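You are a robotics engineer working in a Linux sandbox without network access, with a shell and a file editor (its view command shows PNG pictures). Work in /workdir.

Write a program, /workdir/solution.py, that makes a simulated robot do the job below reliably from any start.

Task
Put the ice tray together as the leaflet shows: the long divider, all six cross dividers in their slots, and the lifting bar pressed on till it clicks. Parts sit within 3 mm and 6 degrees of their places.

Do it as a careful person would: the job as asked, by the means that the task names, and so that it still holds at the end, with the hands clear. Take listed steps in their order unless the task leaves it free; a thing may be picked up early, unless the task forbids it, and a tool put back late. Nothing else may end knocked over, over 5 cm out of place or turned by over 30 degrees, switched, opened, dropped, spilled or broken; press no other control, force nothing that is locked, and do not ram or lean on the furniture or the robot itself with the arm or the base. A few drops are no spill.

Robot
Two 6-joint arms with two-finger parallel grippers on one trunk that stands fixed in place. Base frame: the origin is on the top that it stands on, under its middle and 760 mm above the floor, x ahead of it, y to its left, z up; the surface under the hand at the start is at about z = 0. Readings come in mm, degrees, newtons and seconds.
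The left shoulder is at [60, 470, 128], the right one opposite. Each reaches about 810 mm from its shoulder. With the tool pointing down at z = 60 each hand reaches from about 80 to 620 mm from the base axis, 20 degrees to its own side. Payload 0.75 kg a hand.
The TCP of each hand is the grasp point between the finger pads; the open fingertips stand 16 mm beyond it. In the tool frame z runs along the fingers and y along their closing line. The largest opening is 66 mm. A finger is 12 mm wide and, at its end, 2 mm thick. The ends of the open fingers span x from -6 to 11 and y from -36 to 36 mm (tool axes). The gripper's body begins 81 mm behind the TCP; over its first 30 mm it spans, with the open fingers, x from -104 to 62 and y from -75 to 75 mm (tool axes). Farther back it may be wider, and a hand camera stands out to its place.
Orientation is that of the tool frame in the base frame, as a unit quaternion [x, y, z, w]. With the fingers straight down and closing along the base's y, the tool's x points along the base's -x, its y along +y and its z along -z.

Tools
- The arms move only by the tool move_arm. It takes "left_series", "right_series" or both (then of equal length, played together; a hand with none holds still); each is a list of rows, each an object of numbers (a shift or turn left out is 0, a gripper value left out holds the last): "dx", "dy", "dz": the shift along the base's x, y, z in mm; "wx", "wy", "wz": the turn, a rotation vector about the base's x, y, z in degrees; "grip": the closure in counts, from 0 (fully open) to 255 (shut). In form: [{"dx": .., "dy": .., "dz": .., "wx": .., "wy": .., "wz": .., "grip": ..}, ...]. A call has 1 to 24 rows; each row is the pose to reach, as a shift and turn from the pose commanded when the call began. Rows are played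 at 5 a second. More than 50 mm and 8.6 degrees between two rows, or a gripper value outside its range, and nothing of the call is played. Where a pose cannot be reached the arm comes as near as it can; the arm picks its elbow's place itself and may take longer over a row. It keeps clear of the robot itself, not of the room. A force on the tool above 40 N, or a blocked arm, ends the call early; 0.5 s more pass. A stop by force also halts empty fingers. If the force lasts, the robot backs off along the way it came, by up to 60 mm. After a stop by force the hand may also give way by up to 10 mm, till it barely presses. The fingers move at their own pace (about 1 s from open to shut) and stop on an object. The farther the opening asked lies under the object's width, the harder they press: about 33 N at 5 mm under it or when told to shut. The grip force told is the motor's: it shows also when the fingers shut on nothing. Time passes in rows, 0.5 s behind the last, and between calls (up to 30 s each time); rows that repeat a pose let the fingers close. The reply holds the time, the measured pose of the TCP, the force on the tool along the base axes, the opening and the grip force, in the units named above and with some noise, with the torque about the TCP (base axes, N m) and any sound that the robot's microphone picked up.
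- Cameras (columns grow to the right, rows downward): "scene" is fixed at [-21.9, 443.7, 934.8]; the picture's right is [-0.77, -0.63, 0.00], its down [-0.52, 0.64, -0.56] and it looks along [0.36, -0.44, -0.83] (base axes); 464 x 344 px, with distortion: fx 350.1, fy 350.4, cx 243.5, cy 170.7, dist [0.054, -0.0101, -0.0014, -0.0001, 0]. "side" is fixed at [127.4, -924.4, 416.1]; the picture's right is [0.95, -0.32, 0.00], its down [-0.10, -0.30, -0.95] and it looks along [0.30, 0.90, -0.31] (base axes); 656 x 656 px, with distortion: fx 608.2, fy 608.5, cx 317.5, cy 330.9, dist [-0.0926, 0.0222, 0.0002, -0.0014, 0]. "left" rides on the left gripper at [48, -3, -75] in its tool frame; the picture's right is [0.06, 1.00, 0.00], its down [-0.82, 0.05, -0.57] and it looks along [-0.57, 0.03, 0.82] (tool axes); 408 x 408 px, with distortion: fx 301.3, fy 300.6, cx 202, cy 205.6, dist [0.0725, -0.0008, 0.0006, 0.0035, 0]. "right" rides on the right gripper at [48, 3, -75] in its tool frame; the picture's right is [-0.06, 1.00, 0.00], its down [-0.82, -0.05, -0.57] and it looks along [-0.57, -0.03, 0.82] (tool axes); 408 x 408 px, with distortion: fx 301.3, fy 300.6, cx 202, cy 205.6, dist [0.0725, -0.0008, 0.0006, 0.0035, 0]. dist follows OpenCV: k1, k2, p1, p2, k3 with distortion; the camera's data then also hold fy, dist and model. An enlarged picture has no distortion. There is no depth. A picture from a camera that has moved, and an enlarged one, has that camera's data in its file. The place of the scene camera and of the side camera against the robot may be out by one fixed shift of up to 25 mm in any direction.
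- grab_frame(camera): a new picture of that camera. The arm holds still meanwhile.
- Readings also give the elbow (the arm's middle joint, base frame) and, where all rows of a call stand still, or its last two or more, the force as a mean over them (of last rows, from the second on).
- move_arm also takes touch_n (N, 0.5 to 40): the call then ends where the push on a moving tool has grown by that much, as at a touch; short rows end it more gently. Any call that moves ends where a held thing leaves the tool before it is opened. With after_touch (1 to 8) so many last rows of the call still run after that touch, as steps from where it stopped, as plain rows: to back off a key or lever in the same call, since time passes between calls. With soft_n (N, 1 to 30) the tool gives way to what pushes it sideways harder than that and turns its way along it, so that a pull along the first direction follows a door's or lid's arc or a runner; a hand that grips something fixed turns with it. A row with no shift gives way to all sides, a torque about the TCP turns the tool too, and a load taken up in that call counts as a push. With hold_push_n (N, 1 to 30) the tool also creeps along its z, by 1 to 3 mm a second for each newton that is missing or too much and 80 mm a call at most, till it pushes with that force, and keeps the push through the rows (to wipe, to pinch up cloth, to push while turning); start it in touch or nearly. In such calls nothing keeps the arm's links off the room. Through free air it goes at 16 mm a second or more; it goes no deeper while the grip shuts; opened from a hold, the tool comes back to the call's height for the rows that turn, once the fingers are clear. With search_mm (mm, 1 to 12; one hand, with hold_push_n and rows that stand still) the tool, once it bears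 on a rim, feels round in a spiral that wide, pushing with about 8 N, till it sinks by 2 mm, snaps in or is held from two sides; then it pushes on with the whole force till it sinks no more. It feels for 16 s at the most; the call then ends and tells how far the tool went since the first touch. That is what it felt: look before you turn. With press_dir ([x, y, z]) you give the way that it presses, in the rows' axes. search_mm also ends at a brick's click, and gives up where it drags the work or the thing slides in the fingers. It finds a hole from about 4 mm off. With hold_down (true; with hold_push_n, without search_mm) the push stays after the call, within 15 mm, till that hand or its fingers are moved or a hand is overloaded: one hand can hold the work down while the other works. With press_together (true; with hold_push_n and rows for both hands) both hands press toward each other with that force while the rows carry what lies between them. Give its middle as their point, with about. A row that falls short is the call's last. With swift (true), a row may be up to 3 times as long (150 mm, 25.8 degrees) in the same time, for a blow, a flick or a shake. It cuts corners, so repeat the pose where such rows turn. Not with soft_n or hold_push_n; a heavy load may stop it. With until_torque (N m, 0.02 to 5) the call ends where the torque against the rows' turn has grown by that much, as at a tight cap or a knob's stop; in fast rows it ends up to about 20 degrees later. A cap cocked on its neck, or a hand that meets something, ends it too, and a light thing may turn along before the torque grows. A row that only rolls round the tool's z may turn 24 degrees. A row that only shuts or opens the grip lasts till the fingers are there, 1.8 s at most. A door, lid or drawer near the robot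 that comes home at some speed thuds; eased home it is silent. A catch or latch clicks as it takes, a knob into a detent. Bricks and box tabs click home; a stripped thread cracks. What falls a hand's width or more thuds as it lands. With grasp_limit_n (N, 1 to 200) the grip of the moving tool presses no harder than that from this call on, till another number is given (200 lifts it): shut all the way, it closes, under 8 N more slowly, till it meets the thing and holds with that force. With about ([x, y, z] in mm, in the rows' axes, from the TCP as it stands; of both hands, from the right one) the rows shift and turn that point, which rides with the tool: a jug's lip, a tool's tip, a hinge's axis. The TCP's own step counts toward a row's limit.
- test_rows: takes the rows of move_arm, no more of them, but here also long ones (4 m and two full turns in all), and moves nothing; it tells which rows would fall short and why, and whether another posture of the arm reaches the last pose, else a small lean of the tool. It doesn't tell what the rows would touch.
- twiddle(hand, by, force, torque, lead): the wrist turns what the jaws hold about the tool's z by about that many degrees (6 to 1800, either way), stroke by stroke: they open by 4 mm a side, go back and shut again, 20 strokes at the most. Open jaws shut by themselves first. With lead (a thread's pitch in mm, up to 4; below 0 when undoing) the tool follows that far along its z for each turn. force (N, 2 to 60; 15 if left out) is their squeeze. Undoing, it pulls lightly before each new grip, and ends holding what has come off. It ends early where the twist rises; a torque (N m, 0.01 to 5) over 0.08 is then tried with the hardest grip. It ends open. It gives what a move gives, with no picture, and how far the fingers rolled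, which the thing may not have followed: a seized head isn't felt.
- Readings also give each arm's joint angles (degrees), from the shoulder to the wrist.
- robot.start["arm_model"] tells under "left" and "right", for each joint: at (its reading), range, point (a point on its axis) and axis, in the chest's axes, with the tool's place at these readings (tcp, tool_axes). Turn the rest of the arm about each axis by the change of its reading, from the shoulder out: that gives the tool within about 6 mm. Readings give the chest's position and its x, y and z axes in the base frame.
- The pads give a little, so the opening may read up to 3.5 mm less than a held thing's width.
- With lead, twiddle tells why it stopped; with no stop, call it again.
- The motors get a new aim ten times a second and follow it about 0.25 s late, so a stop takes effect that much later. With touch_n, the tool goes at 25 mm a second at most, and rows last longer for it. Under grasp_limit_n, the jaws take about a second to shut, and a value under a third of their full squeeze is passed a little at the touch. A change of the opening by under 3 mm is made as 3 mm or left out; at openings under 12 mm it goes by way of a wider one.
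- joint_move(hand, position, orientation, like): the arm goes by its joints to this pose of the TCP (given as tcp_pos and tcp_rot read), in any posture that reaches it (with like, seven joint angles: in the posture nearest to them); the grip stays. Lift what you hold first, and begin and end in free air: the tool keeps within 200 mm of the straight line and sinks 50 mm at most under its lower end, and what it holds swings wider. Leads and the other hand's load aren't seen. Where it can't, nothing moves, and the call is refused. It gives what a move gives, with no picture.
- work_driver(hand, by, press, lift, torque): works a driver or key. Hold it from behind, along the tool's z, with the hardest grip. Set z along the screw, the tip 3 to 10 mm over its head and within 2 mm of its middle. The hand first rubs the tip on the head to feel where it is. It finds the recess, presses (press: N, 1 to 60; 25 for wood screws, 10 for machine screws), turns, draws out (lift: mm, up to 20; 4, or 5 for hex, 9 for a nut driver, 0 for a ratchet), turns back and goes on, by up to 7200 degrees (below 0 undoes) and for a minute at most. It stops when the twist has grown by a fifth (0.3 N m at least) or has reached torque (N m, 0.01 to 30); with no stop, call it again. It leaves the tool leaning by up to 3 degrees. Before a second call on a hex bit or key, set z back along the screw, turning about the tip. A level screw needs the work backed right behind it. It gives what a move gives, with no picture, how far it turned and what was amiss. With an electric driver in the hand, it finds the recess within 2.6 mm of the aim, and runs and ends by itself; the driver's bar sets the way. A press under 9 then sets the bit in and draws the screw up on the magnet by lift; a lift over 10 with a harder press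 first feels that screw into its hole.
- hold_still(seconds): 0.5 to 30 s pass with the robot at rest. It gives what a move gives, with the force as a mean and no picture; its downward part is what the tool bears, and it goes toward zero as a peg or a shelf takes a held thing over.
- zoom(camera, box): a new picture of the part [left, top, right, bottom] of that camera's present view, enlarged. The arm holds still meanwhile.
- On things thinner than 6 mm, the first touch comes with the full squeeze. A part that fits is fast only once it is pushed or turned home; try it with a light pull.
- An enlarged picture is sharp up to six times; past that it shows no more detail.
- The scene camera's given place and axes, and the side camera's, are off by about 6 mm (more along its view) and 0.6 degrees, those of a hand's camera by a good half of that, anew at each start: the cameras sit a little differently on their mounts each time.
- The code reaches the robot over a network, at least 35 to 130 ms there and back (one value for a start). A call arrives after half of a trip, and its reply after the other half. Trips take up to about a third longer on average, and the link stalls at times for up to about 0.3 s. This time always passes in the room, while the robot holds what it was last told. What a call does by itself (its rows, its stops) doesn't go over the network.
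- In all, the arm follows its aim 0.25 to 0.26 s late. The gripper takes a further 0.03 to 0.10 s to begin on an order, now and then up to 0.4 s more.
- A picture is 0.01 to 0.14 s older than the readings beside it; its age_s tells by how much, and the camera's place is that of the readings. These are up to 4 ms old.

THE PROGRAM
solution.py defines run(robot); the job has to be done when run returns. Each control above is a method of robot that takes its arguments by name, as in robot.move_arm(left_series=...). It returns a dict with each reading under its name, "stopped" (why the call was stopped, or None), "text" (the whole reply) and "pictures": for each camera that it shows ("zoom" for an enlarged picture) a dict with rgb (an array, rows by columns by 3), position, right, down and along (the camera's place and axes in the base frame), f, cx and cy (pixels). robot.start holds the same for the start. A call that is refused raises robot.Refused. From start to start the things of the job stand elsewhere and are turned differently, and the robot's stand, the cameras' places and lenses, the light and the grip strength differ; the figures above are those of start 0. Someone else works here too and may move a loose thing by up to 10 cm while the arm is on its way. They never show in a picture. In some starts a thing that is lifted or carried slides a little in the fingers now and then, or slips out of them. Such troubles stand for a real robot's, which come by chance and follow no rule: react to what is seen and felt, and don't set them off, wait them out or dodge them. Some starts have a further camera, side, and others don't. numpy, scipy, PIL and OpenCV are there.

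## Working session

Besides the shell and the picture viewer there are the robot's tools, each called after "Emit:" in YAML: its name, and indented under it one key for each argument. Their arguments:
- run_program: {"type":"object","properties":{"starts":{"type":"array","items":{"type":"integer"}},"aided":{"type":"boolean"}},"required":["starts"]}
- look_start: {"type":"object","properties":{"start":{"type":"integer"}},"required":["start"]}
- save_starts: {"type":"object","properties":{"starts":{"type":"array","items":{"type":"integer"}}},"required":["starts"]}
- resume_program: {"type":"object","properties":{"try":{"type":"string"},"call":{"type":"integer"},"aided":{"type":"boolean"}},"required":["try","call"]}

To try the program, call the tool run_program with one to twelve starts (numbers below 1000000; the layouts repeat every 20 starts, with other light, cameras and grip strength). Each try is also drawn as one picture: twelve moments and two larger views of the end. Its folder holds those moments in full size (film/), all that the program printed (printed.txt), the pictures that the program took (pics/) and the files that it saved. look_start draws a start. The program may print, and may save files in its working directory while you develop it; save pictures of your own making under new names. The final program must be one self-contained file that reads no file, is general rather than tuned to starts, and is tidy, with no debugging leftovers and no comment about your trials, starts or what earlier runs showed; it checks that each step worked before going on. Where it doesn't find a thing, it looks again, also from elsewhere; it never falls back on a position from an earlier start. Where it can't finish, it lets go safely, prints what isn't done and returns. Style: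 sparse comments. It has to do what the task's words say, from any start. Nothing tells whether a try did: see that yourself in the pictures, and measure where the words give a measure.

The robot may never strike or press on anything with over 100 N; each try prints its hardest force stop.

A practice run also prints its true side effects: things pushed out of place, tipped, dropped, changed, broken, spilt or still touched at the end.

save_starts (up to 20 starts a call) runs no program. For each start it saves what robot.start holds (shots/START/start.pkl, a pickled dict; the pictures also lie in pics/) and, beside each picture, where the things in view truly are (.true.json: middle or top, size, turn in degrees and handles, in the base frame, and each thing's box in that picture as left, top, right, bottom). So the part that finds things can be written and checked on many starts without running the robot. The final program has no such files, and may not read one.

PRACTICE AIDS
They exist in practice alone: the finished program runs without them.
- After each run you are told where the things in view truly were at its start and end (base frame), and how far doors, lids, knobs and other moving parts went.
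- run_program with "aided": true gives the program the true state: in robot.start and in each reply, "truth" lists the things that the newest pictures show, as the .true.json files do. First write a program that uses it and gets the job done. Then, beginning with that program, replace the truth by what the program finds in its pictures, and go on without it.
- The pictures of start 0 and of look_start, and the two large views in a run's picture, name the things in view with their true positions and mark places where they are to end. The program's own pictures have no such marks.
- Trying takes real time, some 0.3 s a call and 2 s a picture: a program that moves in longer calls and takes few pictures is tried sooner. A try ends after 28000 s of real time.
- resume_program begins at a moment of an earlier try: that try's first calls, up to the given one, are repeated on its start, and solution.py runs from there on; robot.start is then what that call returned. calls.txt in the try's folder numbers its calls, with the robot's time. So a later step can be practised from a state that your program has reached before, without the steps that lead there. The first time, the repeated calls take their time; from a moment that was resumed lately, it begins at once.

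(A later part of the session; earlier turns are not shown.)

Emit:
run_program:
  starts: [57,54,51,44]

```text
start 57: the program ran to its end; ended at 1132 s after 714 calls; force stops 0; side effects: none; picture: runs/025_start57/film.png
truly, at the start (base frame, mm): ice tray middle [341.0, -11.0, 18.0], turned 87.0 degrees; long divider middle [329.0, -310.0, 31.0], turned -88.0 degrees; cross divider middle [308.0, 355.0, 34.0], turned 0.0 degrees; cross divider middle [308.0, 317.0, 34.0], turned 0.0 degrees; cross divider middle [308.0, 279.0, 34.0], turned 0.0 degrees; cross divider middle [308.0, 241.0, 34.0], turned 0.0 degrees; cross divider middle [308.0, 203.0, 34.0], turned 0.0 degrees; cross divider middle [308.0, 165.0, 34.0], turned 0.0 degrees; lifting bar middle [269.0, -312.0, 34.0], turned -88.0 degrees; divider rack middle [308.0, 260.0, 11.0], turned -90.0 degrees; coffee mill crank middle [650.0, -14.0, 237.0], turned to 0.0 degrees (shut 0.0, open 360.0); nutcracker lever middle [667.0, 412.0, 200.0], turned to 100.0 degrees (shut 0.0, open 100.0); drying board middle [299.0, -311.0, 11.0], turned -88.0 degrees; nutcracker middle [527.0, 412.0, 29.0], turned -90.0 degrees; crisper box middle [475.0, 556.0, 86.0], turned -90.0 degrees; ice tray leaflet middle [624.0, -281.0, 133.0], turned -98.0 degrees
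truly, at the end (base frame, mm): ice tray middle [341.0, -11.0, 18.0], turned 87.0 degrees; long divider middle [342.0, -11.0, 25.0], turned -93.0 degrees; cross divider middle [346.0, 73.0, 28.0], turned 177.0 degrees; cross divider middle [344.0, 39.0, 28.0], turned 177.0 degrees; cross divider middle [342.0, 6.0, 28.0], turned 177.0 degrees; cross divider middle [340.0, -29.0, 28.0], turned -3.0 degrees; cross divider middle [339.0, -62.0, 28.0], turned -3.0 degrees; cross divider middle [337.0, -97.0, 28.0], turned -3.0 degrees; lifting bar middle [343.0, -12.0, 50.0], turned 87.0 degrees; divider rack middle [308.0, 259.0, 11.0], turned -90.0 degrees; drying board middle [299.0, -311.0, 11.0], turned -89.0 degrees
truly, parts that move: coffee mill crank turns from 0 (shut) to 360 (open) degrees: 0 at the start, 0 to 0 on the way, 0 at the end; nutcracker lever turns from 0 (shut) to 100 (open) degrees: 100 at the start, 100 to 100 on the way, 100 at the end
Trying again: the right arm was stopped (injected drop).
Trying again: the cross divider 1 caught on its way in.
Trying again: the left arm was stopped (injected drop).
Trying again: the left arm was stopped (injected drop).
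Trying again: the right arm was stopped (stopped in row 1 (right hand): the held thing left the tool; the commanded pose is now the measured one).
Trying again: the right arm was stopped (injected drop).
The ice tray is assembled.

start 54: the program ran to its end; ended at 1058 s after 419 calls; force stops 0; side effects: crisper cover tipped; wire rack tipped; wire rack tipped; crisper cover was pushed out of place; wire rack was pushed out of place; crisper was pushed out of place; picture: runs/025_start54/film.png
truly, at the start (base frame, mm): ice tray middle [334.0, 9.0, 18.0], turned 157.0 degrees; long divider middle [338.0, -310.0, 31.0], turned -90.0 degrees; cross divider middle [298.0, 339.0, 34.0], turned 2.0 degrees; cross divider middle [300.0, 301.0, 34.0], turned 2.0 degrees; cross divider middle [302.0, 263.0, 34.0], turned 2.0 degrees; cross divider middle [303.0, 225.0, 34.0], turned 2.0 degrees; cross divider middle [305.0, 187.0, 34.0], turned 2.0 degrees; cross divider middle [306.0, 149.0, 34.0], turned 2.0 degrees; lifting bar middle [263.0, -359.0, 28.0], turned 102.0 degrees; divider rack middle [302.0, 244.0, 11.0], turned -88.0 degrees; coffee mill crank middle [650.0, -14.0, 237.0], turned to 0.0 degrees (shut 0.0, open 360.0); drying board middle [308.0, -310.0, 11.0], turned -90.0 degrees; ice tray leaflet middle [630.0, -336.0, 133.0], turned -83.0 degrees; nutcracker lever middle [667.0, 412.0, 200.0], turned to 100.0 degrees (shut 0.0, open 100.0)
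truly, at the end (base frame, mm): ice tray middle [112.0, -29.0, 18.0], turned -87.0 degrees; long divider middle [139.0, -27.0, 6.0], turned 93.0 degrees; cross divider middle [298.0, 339.0, 34.0], turned 2.0 degrees; cross divider middle [300.0, 301.0, 34.0], turned 2.0 degrees; cross divider middle [302.0, 263.0, 34.0], turned 2.0 degrees; cross divider middle [303.0, 225.0, 34.0], turned 2.0 degrees; cross divider middle [305.0, 187.0, 34.0], turned 2.0 degrees; cross divider middle [306.0, 149.0, 34.0], turned 2.0 degrees; lifting bar middle [263.0, -359.0, 28.0], turned 102.0 degrees; drying board middle [308.0, -310.0, 11.0], turned -90.0 degrees
truly, parts that move: coffee mill crank turns from 0 (shut) to 360 (open) degrees: 0 at the start, 0 to 0 on the way, 0 at the end; nutcracker lever turns from 0 (shut) to 100 (open) degrees: 100 at the start, 100 to 100 on the way, 100 at the end
Trying again: the right arm was stopped (injected drop).
Trying again: the left arm was stopped (stopped in row 21 (left hand): the arm was blocked (hand on something outside); the commanded pose is now the measured one).
Trying again: the left arm was stopped (stopped in row 6 (left hand): the arm was blocked (hand on something outside); the commanded pose is now the measured one).
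Trying again: the long divider is not where it was.
Trying again: the left arm fell short.
Trying again: the long divider is upside down.
Trying again: the left arm fell short.
Trying again: the left arm fell short.
Trying again: the tray is not to be seen.
Could not assemble the tray: the tray is not to be seen.
Not done: long divider, cross divider 6, cross divider 5, cross divider 4, cross divider 3, cross divider 2, cross divider 1, lifting bar.

start 51: the program ran to its end; ended at 1286 s after 769 calls; force stops 0; side effects: none; picture: runs/025_start51/film.png
truly, at the start (base frame, mm): ice tray middle [327.0, 18.0, 18.0], turned -23.0 degrees; long divider middle [328.0, -332.0, 31.0], turned -90.0 degrees; cross divider middle [293.0, 350.0, 34.0], turned 2.0 degrees; cross divider middle [295.0, 312.0, 34.0], turned 2.0 degrees; cross divider middle [296.0, 275.0, 34.0], turned 2.0 degrees; cross divider middle [297.0, 237.0, 34.0], turned 2.0 degrees; cross divider middle [298.0, 199.0, 34.0], turned 2.0 degrees; cross divider middle [299.0, 161.0, 34.0], turned 2.0 degrees; lifting bar middle [282.0, -388.0, 28.0], turned -95.0 degrees; coffee mill crank middle [650.0, -14.0, 237.0], turned to 0.0 degrees (shut 0.0, open 360.0); divider rack middle [296.0, 256.0, 11.0], turned -88.0 degrees; drying board middle [298.0, -332.0, 11.0], turned -90.0 degrees; ice tray leaflet middle [648.0, -358.0, 133.0], turned -91.0 degrees
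truly, at the end (base frame, mm): ice tray middle [332.0, 19.0, 18.0], turned -23.0 degrees; long divider middle [332.0, 19.0, 25.0], turned 157.0 degrees; cross divider middle [254.0, 53.0, 28.0], turned 67.0 degrees; cross divider middle [285.0, 39.0, 28.0], turned 67.0 degrees; cross divider middle [316.0, 26.0, 28.0], turned -113.0 degrees; cross divider middle [348.0, 12.0, 28.0], turned -113.0 degrees; cross divider middle [379.0, -1.0, 28.0], turned -113.0 degrees; cross divider middle [410.0, -14.0, 28.0], turned -113.0 degrees; lifting bar middle [332.0, 19.0, 50.0], turned -23.0 degrees; divider rack middle [297.0, 252.0, 11.0], turned -87.0 degrees; drying board middle [298.0, -332.0, 11.0], turned -90.0 degrees; ice tray leaflet middle [648.0, -358.0, 133.0], turned -91.0 degrees; coffee mill crank middle [650.0, -14.0, 237.0], turned to 0.0 degrees (shut 0.0, open 360.0); crisper box middle [475.0, 556.0, 86.0], turned -90.0 degrees; nutcracker middle [527.0, 412.0, 29.0], turned -90.0 degrees; nutcracker lever middle [667.0, 412.0, 200.0], turned to 100.0 degrees (shut 0.0, open 100.0)
truly, parts that move: coffee mill crank turns from 0 (shut) to 360 (open) degrees: 0 at the start, 0 to 0 on the way, 0 at the end; nutcracker lever turns from 0 (shut) to 100 (open) degrees: 100 at the start, 100 to 100 on the way, 100 at the end
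Trying again: the right arm was stopped (injected drop).
Trying again: the left arm was stopped (injected drop).
Trying again: the left arm was stopped (stopped in row 4 (left hand): the held thing left the tool; the commanded pose is now the measured one).
Trying again: the left arm was stopped (injected drop).
Trying again: the right arm was stopped (injected drop).
The ice tray is assembled.

start 44: the program ran to its end; ended at 1409 s after 840 calls; force stops 0; side effects: none; picture: runs/025_start44/film.png
truly, at the start (base frame, mm): ice tray middle [331.0, -7.0, 18.0], turned -59.0 degrees; long divider middle [331.0, -294.0, 31.0], turned -89.0 degrees; cross divider middle [308.0, 355.0, 34.0], turned 0.0 degrees; cross divider middle [308.0, 317.0, 34.0], turned 0.0 degrees; cross divider middle [308.0, 279.0, 34.0], turned 0.0 degrees; cross divider middle [308.0, 241.0, 34.0], turned 0.0 degrees; cross divider middle [308.0, 203.0, 34.0], turned 0.0 degrees; cross divider middle [308.0, 165.0, 34.0], turned 0.0 degrees; lifting bar middle [271.0, -295.0, 34.0], turned -89.0 degrees; nutcracker lever middle [667.0, 412.0, 200.0], turned to 100.0 degrees (shut 0.0, open 100.0); crisper box middle [475.0, 556.0, 86.0], turned -90.0 degrees; divider rack middle [308.0, 260.0, 11.0], turned -90.0 degrees; nutcracker middle [527.0, 412.0, 29.0], turned -90.0 degrees; drying board middle [301.0, -294.0, 11.0], turned -89.0 degrees; coffee mill crank middle [650.0, -14.0, 237.0], turned to 0.0 degrees (shut 0.0, open 360.0); ice tray leaflet middle [634.0, -233.0, 133.0], turned -97.0 degrees
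truly, at the end (base frame, mm): ice tray middle [332.0, -7.0, 18.0], turned -58.0 degrees; long divider middle [332.0, -7.0, 25.0], turned 122.0 degrees; cross divider middle [287.0, 65.0, 28.0], turned 32.0 degrees; cross divider middle [305.0, 36.0, 28.0], turned 32.0 degrees; cross divider middle [323.0, 7.0, 28.0], turned -148.0 degrees; cross divider middle [341.0, -22.0, 28.0], turned 32.0 degrees; cross divider middle [359.0, -50.0, 28.0], turned 32.0 degrees; cross divider middle [377.0, -79.0, 28.0], turned -148.0 degrees; lifting bar middle [332.0, -7.0, 50.0], turned 122.0 degrees; divider rack middle [308.0, 263.0, 11.0], turned -90.0 degrees; drying board middle [304.0, -294.0, 11.0], turned -89.0 degrees; nutcracker lever middle [667.0, 412.0, 200.0], turned to 100.0 degrees (shut 0.0, open 100.0); nutcracker middle [527.0, 412.0, 29.0], turned -90.0 degrees; coffee mill crank middle [650.0, -14.0, 237.0], turned to 0.0 degrees (shut 0.0, open 360.0); crisper box middle [475.0, 556.0, 86.0], turned -90.0 degrees; ice tray leaflet middle [634.0, -233.0, 133.0], turned -97.0 degrees
truly, parts that move: nutcracker lever turns from 0 (shut) to 100 (open) degrees: 100 at the start, 100 to 100 on the way, 100 at the end; coffee mill crank turns from 0 (shut) to 360 (open) degrees: 0 at the start, 0 to 0 on the way, 0 at the end
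Trying again: the right arm was stopped (injected drop).
Trying again: the left arm was stopped (stopped in row 1 (right hand): the held thing left the tool; the commanded pose is now the measured one).
Trying again: the long divider is not where it was.
Trying again: the left arm was stopped (injected drop).
Trying again: the left arm was stopped (injected drop).
Trying again: the right arm was stopped (injected drop).
The ice tray is assembled.
```

```bash
cd /workdir/runs/025_start54 && cut -c1-230 log.txt | sed 's/np.float64//g; s/array//g' | grep -n -v " m[0-9][0-9][0-9] \|at grasp" | sed -n 1,90p
```

```text
1:[  0   0.0] plan {'long divider': ('drop', 0.86023235018049), 'cross divider 3': ('drop', 0.6892855544711628), 'cross divider 6': ('drop', 0.37969674685125643), 'lifting bar': ('drop', 0.5753236633713523)}
2:[  0   0.0] > survey
5:[  4   1.9] > find board 
8:[  7   6.3] > find rack 
10:[ 10  10.3] > find tray 
12:[ 13  15.4] > locate lifting bar
25:[ 21  33.1] inspect [0.79, 0.69, 0.38, 0.34, 0.43, 0.38, 0.59, 0.73, 0.38] (([ 270. , -361.2,    9.3]), ([-0.2, -0.1, 10. ]))
27:[ 23  40.9] > slide_tray 
32:[ 39  65.8] gap 2.6 3 33.0
33:[ 40  68.5] behind [-1.8  1.2  0. ] [ 4.5 -3.9  1.9]
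36:[ 46  76.9] > pick long divider
37:[ 46  76.9] grasp (-9.7, 'right', 0, False, ([-3.2,  0. , 33. ])) (-9.4, 'right', 0, False, ([ 3.2,  0. , 33. ]))
45:[ 65 101.9] gap 1.9 3.0 32.6
47:[ 68 104.7] in hand [-1.1  0.1 -0.2  0.2  0.6 -0.1]
49:[ 68 104.7] > insert long divider
50:[ 68 104.7] INJECT drop at [254.8 -11.7 125.5]
51:[ 69 110.3] STOPPED move_arm injected drop
52:[ 69 110.3] TROUBLE the right arm was stopped (injected drop)
53:[ 69 110.3] > withdraw
54:[ 74 121.2] > recover long divider 
57:[ 75 121.2] > find board 
59:[ 78 126.7] > locate long divider
66:[ 85 139.0] inspect [-0.06, 0.15, 0.13] (([257.3,  12.7,  14.4]), ([-1.3, -0.5,  9.9]))
78:[ 89 151.0] inspect [0.22, 0.26, 0.36, 0.33, 0.31, 0.4, 0.4, 0.39, 0.4] (([269. ,  90.7, -18.5]), ([-1.3, -7.4,  6.6]))
90:[ 93 168.5] inspect [0.67, 0.29, 0.27, 0.31, 0.36, 0.51, 0.55, 0.57, 0.51] (([263.9,  64.9,   0.4]), ([0.4, 1.6, 9.9]))
103:[100 190.2] inspect [0.45, 0.23, 0.32, 0.33, 0.26, 0.62, -0.13, 0.18, 0.59] (([264.4,  75.6,  22.1]), ([ 1.3,  4. , -9.1]))
115:[104 206.7] inspect [0.17, 0.01, -0.12, 0.32, 0.02, 0.35, 0.49, 0.46, 0.52] (([253.6, -30.3,  36.9]), ([ 0.9,  9.6, -2.7]))
124:[111 230.9] inspect [0.07, -0.13, 0.25, -0.04, -0.02] (([340.3,  -8.7,   2.3]), ([-1.7, -9.4,  2.9]))
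137:[119 255.8] inspect [0.31, 0.0, 0.4, 0.63, 0.09, 0.37, 0.61, 0.3, 0.37] (([ 251.9, -297.1,    3.8]), ([9.9, 0. , 1.1]))
145:[125 277.5] inspect [-0.14, 0.04, -0.15, -0.11, -0.16] (([ 251.3, -262.7,    5.6]), ([9.7, 0. , 2.3]))
156:[128 286.9] inspect [0.53, 0.23, 0.44, 0.4, 0.25, 0.61, 0.6, 0.58, 0.56] (([256.9, -32.3,  36. ]), ([-2. , -3.8, -9. ]))
164:[133 296.6] inspect [-0.23, 0.14, 0.12, 0.11, 0.03] (([ 132.9, -402.3,    4.6]), ([ 9.8, -0. ,  1.9]))
176:[138 312.9] inspect [0.37, -0.09, 0.45, 0.65, 0.09, 0.11, 0.18, 0.19, 0.11] (([ 251.8, -297.1,    4.2]), ([10. ,  0. ,  0.9]))
180:[144 334.1] STOPPED move_arm stopped in row 21 (left hand): the arm was blocked (hand on something outside); the commanded pose is now the measured one
181:[144 334.1] TROUBLE the left arm was stopped (stopped in row 21 (left hand): the arm was blocked (hand on something outside); the commanded pose is now the measured one)
182:[144 334.1] > withdraw
183:[147 343.4] > recover long divider 
186:[148 343.4] > find board 
188:[151 348.8] > locate long divider
192:[157 364.3] FORCE left [  2.4 -16.2  14.9] [371.8 566.2 196.6]
193:[158 365.1] FORCE left [  4.2 -16.7  14.8] [370.  567.  196.1]
201:[159 365.1] inspect [-0.14, -0.13, -0.11, -0.16, -0.09] (([467.7, 522.3,  -5.9]), ([-0. ,  9.8,  1.8]))
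204:[163 382.5] FORCE left [  0.8 -16.3  15. ] [343.2 566.8 194.9]
205:[164 383.3] FORCE left [  1.8 -17.8  14.3] [341.5 568.1 194.8]
212:[165 383.3] inspect [-0.19, 0.17, -0.17, -0.2, 0.2] (([438. , 520.4,  12.5]), ([-0.1,  9.8, -1.9]))
224:[173 403.2] inspect [-0.12, -0.14, -0.19, -0.18, -0.22] (([483.5, 518.5, -33.1]), ([-0.3, -2.8,  9.6]))
225:[174 411.9] FORCE left [  5.8 -17.9  13.8] [310.1 547.6 185.3]
228:[176 413.9] STOPPED move_arm stopped in row 6 (left hand): the arm was blocked (hand on something outside); the commanded pose is now the measured one
229:[176 413.9] TROUBLE the left arm was stopped (stopped in row 6 (left hand): the arm was blocked (hand on something outside); the commanded pose is now the measured one)
230:[176 413.9] > withdraw
231:[179 423.4] > recover long divider 
234:[180 423.4] > find board 
236:[183 428.8] > locate long divider
239:[187 437.6] FORCE left [-3.3  4.  21.1] [213. 572. 190.]
248:[191 444.6] inspect [-0.01, -0.2, 0.15, -0.2, 0.15] (([284.2, 516.6,  38. ]), ([-6.7, -7.4,  0.4]))
257:[196 461.3] inspect [-0.07, -0.16, -0.12, -0.18, 0.19] (([204.5, 824.3,  24.3]), ([-8.2, -4.7, -3.2]))
269:[204 483.7] inspect [-0.28, 0.11, 0.09, 0.1, 0.13] (([478.7, 639. ,  17.5]), ([-0.5,  9.6, -2.7]))
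279:[210 504.4] inspect [-0.12, -0.13, -0.17, -0.15, -0.16] (([324. , 733.6, -13.2]), ([-3.8, -1.2,  9.2]))
290:[213 516.8] inspect [-0.03, -0.19, -0.11, -0.2, 0.46, 0.38, 0.7, 0.55, 0.44] (([167.7, 535. ,  16.5]), ([-10. ,  -0.1,  -0.7]))
297:[215 523.0] inspect [-0.17, 0.07, -0.26, 0.09, -0.12] (([149.6, 444.5,  17.1]), ([ 9.2,  2.4, -3.1]))
310:[223 545.6] inspect [0.17, 0.35, 0.43, 0.37, 0.39, 0.49, 0.49, 0.49, 0.52] (([215.7,   4.2,  12.6]), ([-1.4, -7.3,  6.7]))
322:[228 571.6] inspect [0.11, -0.01, 0.38, 0.11, 0.11, 0.06, 0.18, 0.39, 0.04] (([269.9, -16.1,  12.6]), ([-3.5, -9. ,  2.8]))
331:[235 594.5] inspect [-0.29, -0.25, 0.06, -0.23, -0.31] (([ 311.9, -215.3,    8.4]), ([0. , 9.8, 1.8]))
339:[239 612.0] inspect [-0.26, 0.07, -0.1, -0.21, -0.28] (([ 333.7, -178.2,    2.6]), ([-0.1, -8.9,  4.5]))
348:[247 637.9] inspect [0.21, 0.22, 0.18, 0.29, 0.17] (([ 251.6, -298.4,    3.5]), ([ 9.8, -0. ,  2.1]))
356:[251 653.2] inspect [-0.28, -0.3, -0.21, -0.12, -0.17] (([ 342.2, -144.7,   17. ]), ([ 4.6, -8.4, -2.9]))
357:[251 653.2] > pick long divider
358:[251 653.2] grasp (5.5, 'left', 3, False, ([102.2, -14.5,  17. ])) (5.7, 'left', 4, False, ([118.2, -14.5,  21. ])) (6.1, 'left', 2, False, ([ 71.2, -14.5,  17. ]))
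363:[257 675.5] TROUBLE the long divider is not where it was
364:[257 675.5] > withdraw
365:[259 685.2] > recover long divider 
368:[260 685.2] > find board 
370:[263 691.1] > locate long divider
380:[271 709.8] inspect [-0.24, -0.23, -0.23, -0.2, -0.25] (([154.1, 453.7,  19.1]), ([ 4.2, -7.3, -5.4]))
388:[275 731.4] inspect [-0.27, -0.22, -0.23, -0.19, -0.24] (([141.8, 437.6,  24.1]), ([ 2.8, -7.3, -6.2]))
389:[276 743.6] TROUBLE the left arm fell short
390:[276 743.6] > withdraw
391:[279 751.7] > recover long divider 
394:[280 751.7] > find board 
396:[283 757.8] > locate long divider
403:[286 763.0] inspect [0.0, -0.14, -0.07, -0.01, -0.1] (([150.8, 431. , -19.6]), ([-1.3, -4.5,  8.8]))
410:[288 768.6] inspect [-0.02, -0.19, -0.13, -0.12, -0.14] (([144.1, 391.2, -15.2]), ([-1.5, -1.9,  9.7]))
417:[292 781.6] inspect [0.12, 0.02, 0.02, 0.01, -0.07] (([152.8, 475.4, -25.2]), ([-0.2,  3.7,  9.3]))
423:[292 781.6] inspect [0.12, -0.18, -0.02, -0.15, -0.14] (([136. , 442.8, -23.2]), ([1.2, 4.7, 8.7]))
431:[297 793.1] inspect [-0.19, -0.16, 0.24, -0.19, -0.08] (([168.5, 488.7,   8.5]), ([-9.7, -0.1,  2.5]))
438:[299 798.1] inspect [-0.15, -0.1, -0.16, 0.09, -0.09] (([149.5, 445.2,  16.5]), ([ 9.3,  2.5, -2.8]))
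451:[306 818.4] inspect [0.47, 0.02, 0.4, 0.33, 0.11, 0.65, 0.65, 0.65, 0.61] (([215.3, -24.3,  18.2]), ([ -0.2,  -0.3, -10. ]))
459:[310 835.7] inspect [0.14, -0.03, -0.04, -0.11, 0.02] (([264. , -33.3, -13.3]), ([-4. ,  0.5,  9.1]))
468:[317 852.9] inspect [-0.31, 0.1, 0.03, -0.2, -0.3] (([ 328.4, -180.4,    7.7]), ([ 0.3, -9.1,  4.2]))
476:[321 868.3] inspect [0.04, 0.16, 0.17, 0.24, 0.1] (([ 251.5, -298.8,    3.5]), ([ 9.7, -0. ,  2.4]))
```

View /workdir/runs/025_start54/film.png

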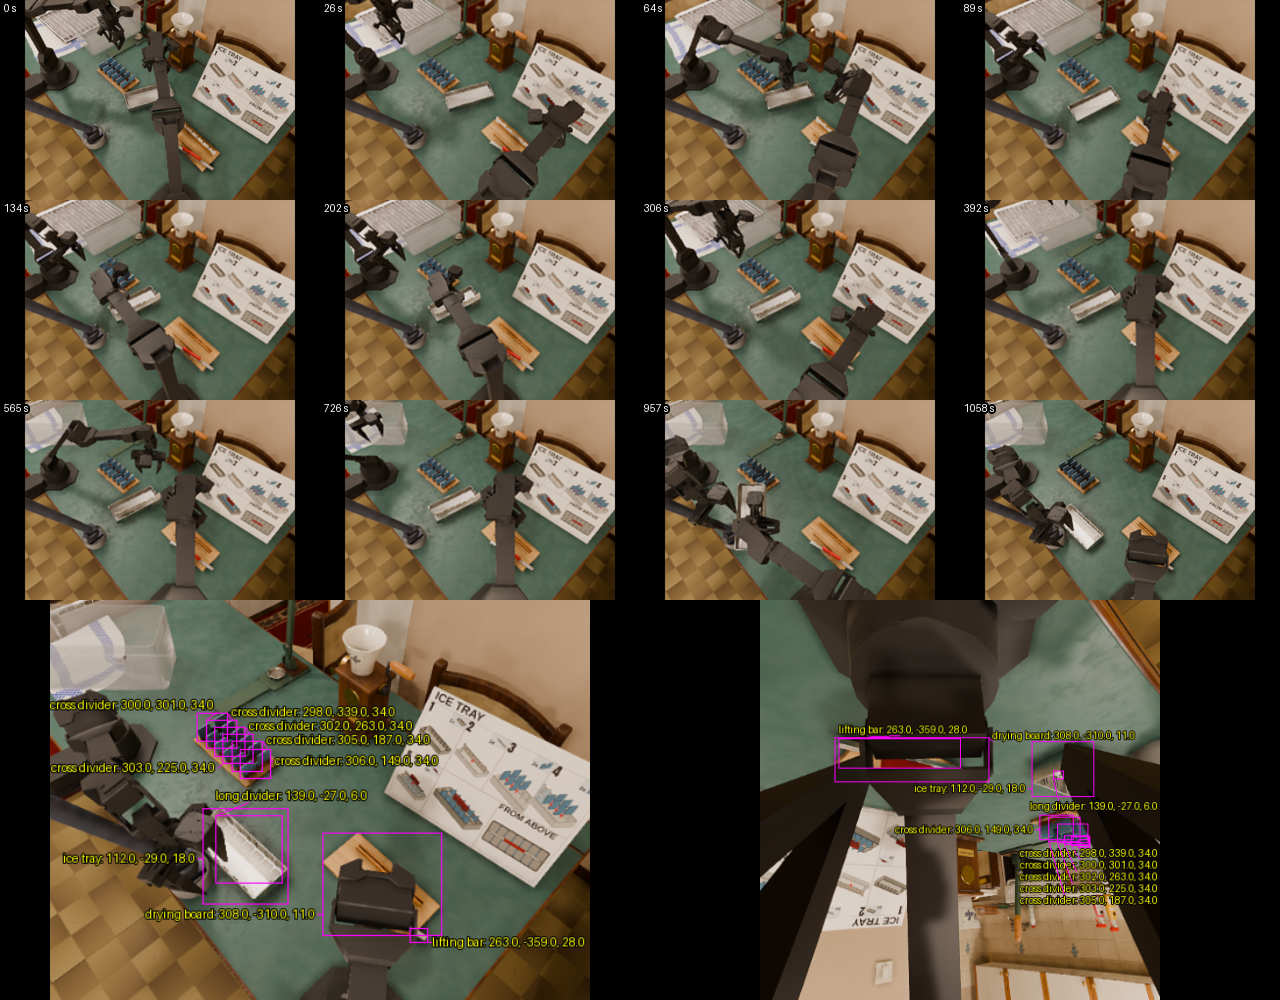

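```bash
cd /workdir && ls && wc -l src/*.py && cat build.py && cat src/a_geom.py src/b_shape.py
```

```text
big.py
build.py
dev.py
exp
lay.py
lay2.py
m.py
mont.py
old
pics
runs
shots
solution.py
src
start0
t1.py
t2.py
t3.py
t4.py
t5.py
t6.py
t7.py
t8.py
   80 src/a_geom.py
  179 src/b_shape.py
  296 src/c_vision.py
   79 src/d_belief.py
  251 src/e_arm.py
  294 src/f_scene.py
  510 src/g_job.py
  182 src/z_debug.py
 1871 total
import sys,glob
mode=sys.argv[1] if len(sys.argv)>1 else 'debug'
parts=[open(f).read().rstrip('\n')+'\n' for f in sorted(glob.glob('/workdir/src/[a-y]_*.py'))]
s='\n\n'.join(parts)
if mode!='final':
    s+="\nINJECT = %r"%(sys.argv[2] if len(sys.argv)>2 else None)+"\nPICS = %s\nTRACE = %r\n"%(mode=='debug',['survey','pick','insert','hand_over','press','find','locate','recover','set_down','slide_tray','release','review','withdraw','press_on_top'])+open('/workdir/src/z_debug.py').read()
else:
    s=''.join(l for l in s.splitlines(True) if not l.strip().startswith('log('))
open('/workdir/solution.py','w').write(s)
compile(s,'solution.py','exec'); print(len(s.splitlines()),'lines')
"""Assembles the ice tray: long divider, six cross dividers, lifting bar.

One hand carries a part while the other hand's camera watches. Edge models of
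the parts are fitted to the pictures, and the carrying hand is steered by that.
Units: mm, degrees, newtons.
"""
import itertools

import cv2
import numpy as np
from scipy.spatial.transform import Rotation

X, Y, Z = np.eye(3)
DOWN = np.diag([-1.0, 1.0, -1.0])
RAD = np.pi / 180


# ---------------------------------------------------------------- poses

def rot(vector):
    return cv2.Rodrigues(np.asarray(vector, float) * RAD)[0]


def rotvec(R):
    return Rotation.from_matrix(R).as_rotvec(degrees=True)


def pose(p=(0, 0, 0), R=None):
    T = np.eye(4)
    T[:3, 3] = p
    if R is not None:
        T[:3, :3] = R
    return T


def inv(T):
    return pose(-T[:3, :3].T @ T[:3, 3], T[:3, :3].T)


def twist(v):
    return pose(v[:3], rot(v[3:]))


def untwist(T):
    return np.r_[T[:3, 3], rotvec(T[:3, :3])]


def adjoint(T):
    """Carries a small twist from the frame T into the frame that T is given in."""
    R = T[:3, :3]
    return np.block([[R, RAD * np.cross(T[:3, 3], R.T).T], [np.zeros((3, 3)), R]])


def apply(T, points):
    return np.asarray(points, float) @ T[:3, :3].T + T[:3, 3]


def flat(x, y, yaw, z=0.0):
    return pose((x, y, z), rot(Z * yaw))


def raised(T, height):
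    return pose(Z * height) @ T


def heading(v):
    return np.degrees(np.arctan2(v[1], v[0]))


def wrap(angle, period=360.0):
    return (angle + period / 2) % period - period / 2


def unit(v):
    return v / np.maximum(np.linalg.norm(v, axis=-1, keepdims=True), 1e-9)


norm = np.linalg.norm


# ---------------------------------------------------------------- shapes

PALE, BLUE, RED, WOOD, ANY = range(5)


class Shape:
    """Edges to look for, convex solids that hide them, and points on the faces."""

    def __init__(self):
        self.edges, self.solids, self.skin = [], [], []

    def edge(self, a, b, colour, radius=0.0, out=(0, 0, 0), cone=-1.0):
        """A rounded edge shows as an outline only where that faces within cone of out."""
        for side in (1, -1) if radius else (0,):
            self.edges.append(np.r_[a, b, radius * side, out, cone, colour])

    def slab(self, x0, x1, low, high, y0, y1, T):
        """A solid between x0 and x1 under the line high and over the line low."""
        planes = [(-1, 0, 0, x0), (1, 0, 0, -x1), (0, -1, 0, y0), (0, 1, 0, -y1)]
        for (z0, z1), sign in ((low, -1), (high, 1)):
            slope = (z1 - z0) / (x1 - x0)
            planes.append(sign * np.array([-slope, 0, 1, slope * x0 - z0]) / np.hypot(slope, 1))
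        self.solids.append(np.array(planes, float) @ inv(T))

    def box(self, low, high, T=np.eye(4)):
        self.slab(low[0], high[0], (low[2],) * 2, (high[2],) * 2, low[1], high[1], T)

    def prism(self, outline, y0, y1, colour, T=np.eye(4), faces=(0, 1), skin=0.0):
        """An outline in x and z, drawn out along y."""
        P = np.array(outline, float)
        sides = list(zip(P, np.roll(P, -1, 0)))
        for a, b in sides:
            for y in np.array([y0, y1])[list(faces)]:
                self.edge(apply(T, (a[0], y, a[1])), apply(T, (b[0], y, b[1])), colour)
            self.edge(apply(T, (a[0], y0, a[1])), apply(T, (a[0], y1, a[1])), colour)
        cuts = np.unique(P[:, 0].round(4))
        for x0, x1 in zip(cuts, cuts[1:]):
            lines = sorted((tuple(a[1] + (b[1] - a[1]) * (np.array([x0, x1]) - a[0]) / (b[0] - a[0]))
                            for a, b in sides if min(a[0], b[0]) < (x0 + x1) / 2 < max(a[0], b[0])), key=sum)
            for low, high in zip(lines[::2], lines[1::2]):
                self.slab(x0, x1, low, high, y0, y1, T)
        if skin:
            ring = P.astype(np.float32)
            for x in np.arange(P[:, 0].min() + 2, P[:, 0].max(), skin):
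                for z in np.arange(P[:, 1].min() + 2, P[:, 1].max(), skin):
                    if cv2.pointPolygonTest(ring, (x, z), True) > 1.4:
                        self.skin += [(x, y0, z, colour, *-Y), (x, y1, z, colour, *Y)]

    def rounded_box(self, low, high, r, colour, T=np.eye(4)):
        corner = np.array([low, high], float) + [[r], [-r]]
        for axis in range(3):
            j, k = (axis + 1) % 3, (axis + 2) % 3
            for m in (0, 1):
                for n in (0, 1):
                    ends, out = corner.copy(), np.zeros(3)
                    ends[:, j], ends[:, k] = corner[m, j], corner[n, k]
                    out[j], out[k] = 2 * m - 1, 2 * n - 1
                    self.edge(*apply(T, ends), colour, r, T[:3, :3] @ unit(out), 0.7)
        self.box(corner[0] - 0.65 * r, corner[1] + 0.65 * r, T)

    def frustum(self, tip, base, colour):
        """A solid between two rectangles, each given by its corners in order."""
        corners = np.vstack([tip, base])
        planes = []
        for face in [(0, 1, 2), (4, 5, 6)] + [(k, (k + 1) % 4, k + 4) for k in range(4)]:
            a, b, c = corners[list(face)]
            normal = unit(np.cross(b - a, c - a))
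            normal *= np.sign(normal @ (a - corners.mean(0)))
            planes.append(np.r_[normal, -normal @ a])
        self.solids.append(planes)
        for k in range(4):
            self.edge(tip[k], tip[(k + 1) % 4], colour)
            self.edge(tip[k], base[k], colour)

    def done(self, spacing=1.5, favour=0.0):
        """Spreads points along the edges; favour gives short edges more than their share."""
        self.edges, self.solids = np.array(self.edges).reshape(-1, 12), np.array(self.solids, np.float32)
        self.skin = np.array(self.skin).reshape(-1, 7)
        length = norm(self.edges[:, 3:6] - self.edges[:, :3], axis=1)
        share = (20 / np.maximum(length, 10)) ** favour * np.where(self.edges[:, 11] == ANY, 0.4, 1)
        counts = np.maximum((length / spacing * share).round().astype(int), 1)
        self.owner = np.repeat(np.arange(len(counts)), counts)
        along, edges = np.concatenate([[]] + [(np.arange(n) + 0.5) / n for n in counts]), self.edges[self.owner]
        self.points = edges[:, :3] + (edges[:, 3:6] - edges[:, :3]) * along[:, None]
        self.span = (length / counts)[self.owner]
        return self


def mirrored(half):
    return half + [(-x, z) for x, z in half[::-1]]


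def rectangle(x0, x1, y0, y1):
    return [(x0, y0), (x1, y0), (x1, y1), (x0, y1)]


# Each thing has its origin under its middle, x along its length and z up.
FLOOR = 4.0
SLOTS = (np.arange(6) - 2.5) * 34
RACK_SLOTS = (np.arange(6) - 2.5) * 38


def tray_shape():
    s = Shape()
    walls = [(121.8, 49.6, 44.15, 48.3, SLOTS), (49.6, 121.8, 115.1, 120.1, [0])] * 2
    for k, (length, rim, front, wall, slots) in enumerate(walls):
        T = flat(0, 0, 90 * k)
        s.edge(*apply(T, [(5 - length, rim, 34.8), (length - 5, rim, 34.8)]), PALE, 1.2, Z, -0.1)
        s.box((-length, rim - 0.85, 0), (length, rim + 0.85, 35.6), T)
        for x in slots:
            for side in (1, -1):
                inner, outer = x + 1.75 * side, x + 5.1 * side
                rib = [(inner, FLOOR), (outer, FLOOR), (outer, 33.7), (inner, 28.4)]
                s.prism(rib, front, wall, PALE, T, faces=(0,))
                s.edge(*apply(T, [(outer, wall, 33.7), (inner, wall, 28.4)]), PALE)
    s.box((-121.8, -49.6, 0), (121.8, 49.6, FLOOR - 0.3))
    return s.done()


def long_shape():
    half = [(114.5, 0), (119.5, 5), (119.5, 42), (110.7, 42), (108.2, 37.3), (108.2, 34)]
    for x in SLOTS[:2:-1]:
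        half += [(x + 3.5, 34), (x + 1.75, 30), (x + 1.75, 17), (x - 1.75, 17), (x - 1.75, 30), (x - 3.5, 34)]
    s = Shape()
    s.prism(mirrored(half), -1.5, 1.5, PALE, skin=6)
    return s.done()


def cross_shape():
    half = [(1.85, 17.2), (1.85, 4.5), (4, 0), (42.6, 0), (47.3, 4.8), (47.3, 44.5), (44.5, 47.7),
            (10.3, 47.7), (7.5, 42.7), (7.5, 26.7)]
    s = Shape()
    s.prism(mirrored(half), -1.5, 1.5, BLUE, skin=5)
    return s.done()


def bar_shape():
    s = Shape()
    s.prism(mirrored([(1.7, 6), (1.7, 3.5), (3.7, 0), (6, 0), (6, 10.1)]), -108, 108, ANY, flat(0, 0, 90))
    s.box((-108, -6, 6), (108, 6, 10.1))
    s.rounded_box((-43.9, -6, 8), (43.9, 6, 36), 3, RED)
    for x in np.arange(-38, 39, 5):
        s.skin += [(x, 6 * k, z, RED, *Y * k) for k in (1, -1) for z in (15, 20, 26, 32)] + [(x, 0, 36, RED, *Z)]
    return s.done(1.2, 0.55)


def rack_shape():
    s = Shape()
    s.rounded_box((-120, -60, 0), (120, 60, 10), 1.9, WOOD)
    for x in RACK_SLOTS:
        for x0 in (x + 2, x - 7.8):
            s.prism(rectangle(x0, x0 + 5.8, 10, 21.2), -44.6, 44.6, WOOD)
    return s.done(2.5)


def board_shape():
    s = Shape()
    s.rounded_box((-130, -60, 0), (130, 60, 10), 1.9, WOOD)
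    for y0 in (31.9, 22.2):
        s.prism(rectangle(-90, 90, 10, 21.2), y0, y0 + 5.9, WOOD)
    s.prism(rectangle(-72, 72, 10, 21.6), -31.4, -28.6, WOOD)
    return s.done(2.5)


def finger_shape(side):
    s = Shape()
    tip = np.c_[rectangle(-1.8, 8.2, 0.33 * side, 1.8 * side), [16] * 4]
    base = np.c_[rectangle(-13.8, 21.35, 1.66 * side, 20 * side), [-40] * 4]
    s.frustum(tip, base, ANY)
    s.box((-20, min(3 * side, 28 * side), -81), (27, max(3 * side, 28 * side), -42))
    return s.done(0.4)


def palm_shape():
    s = Shape()
    s.box((-60, -75, -140), (62, 75, -88))
    return s.done()
```

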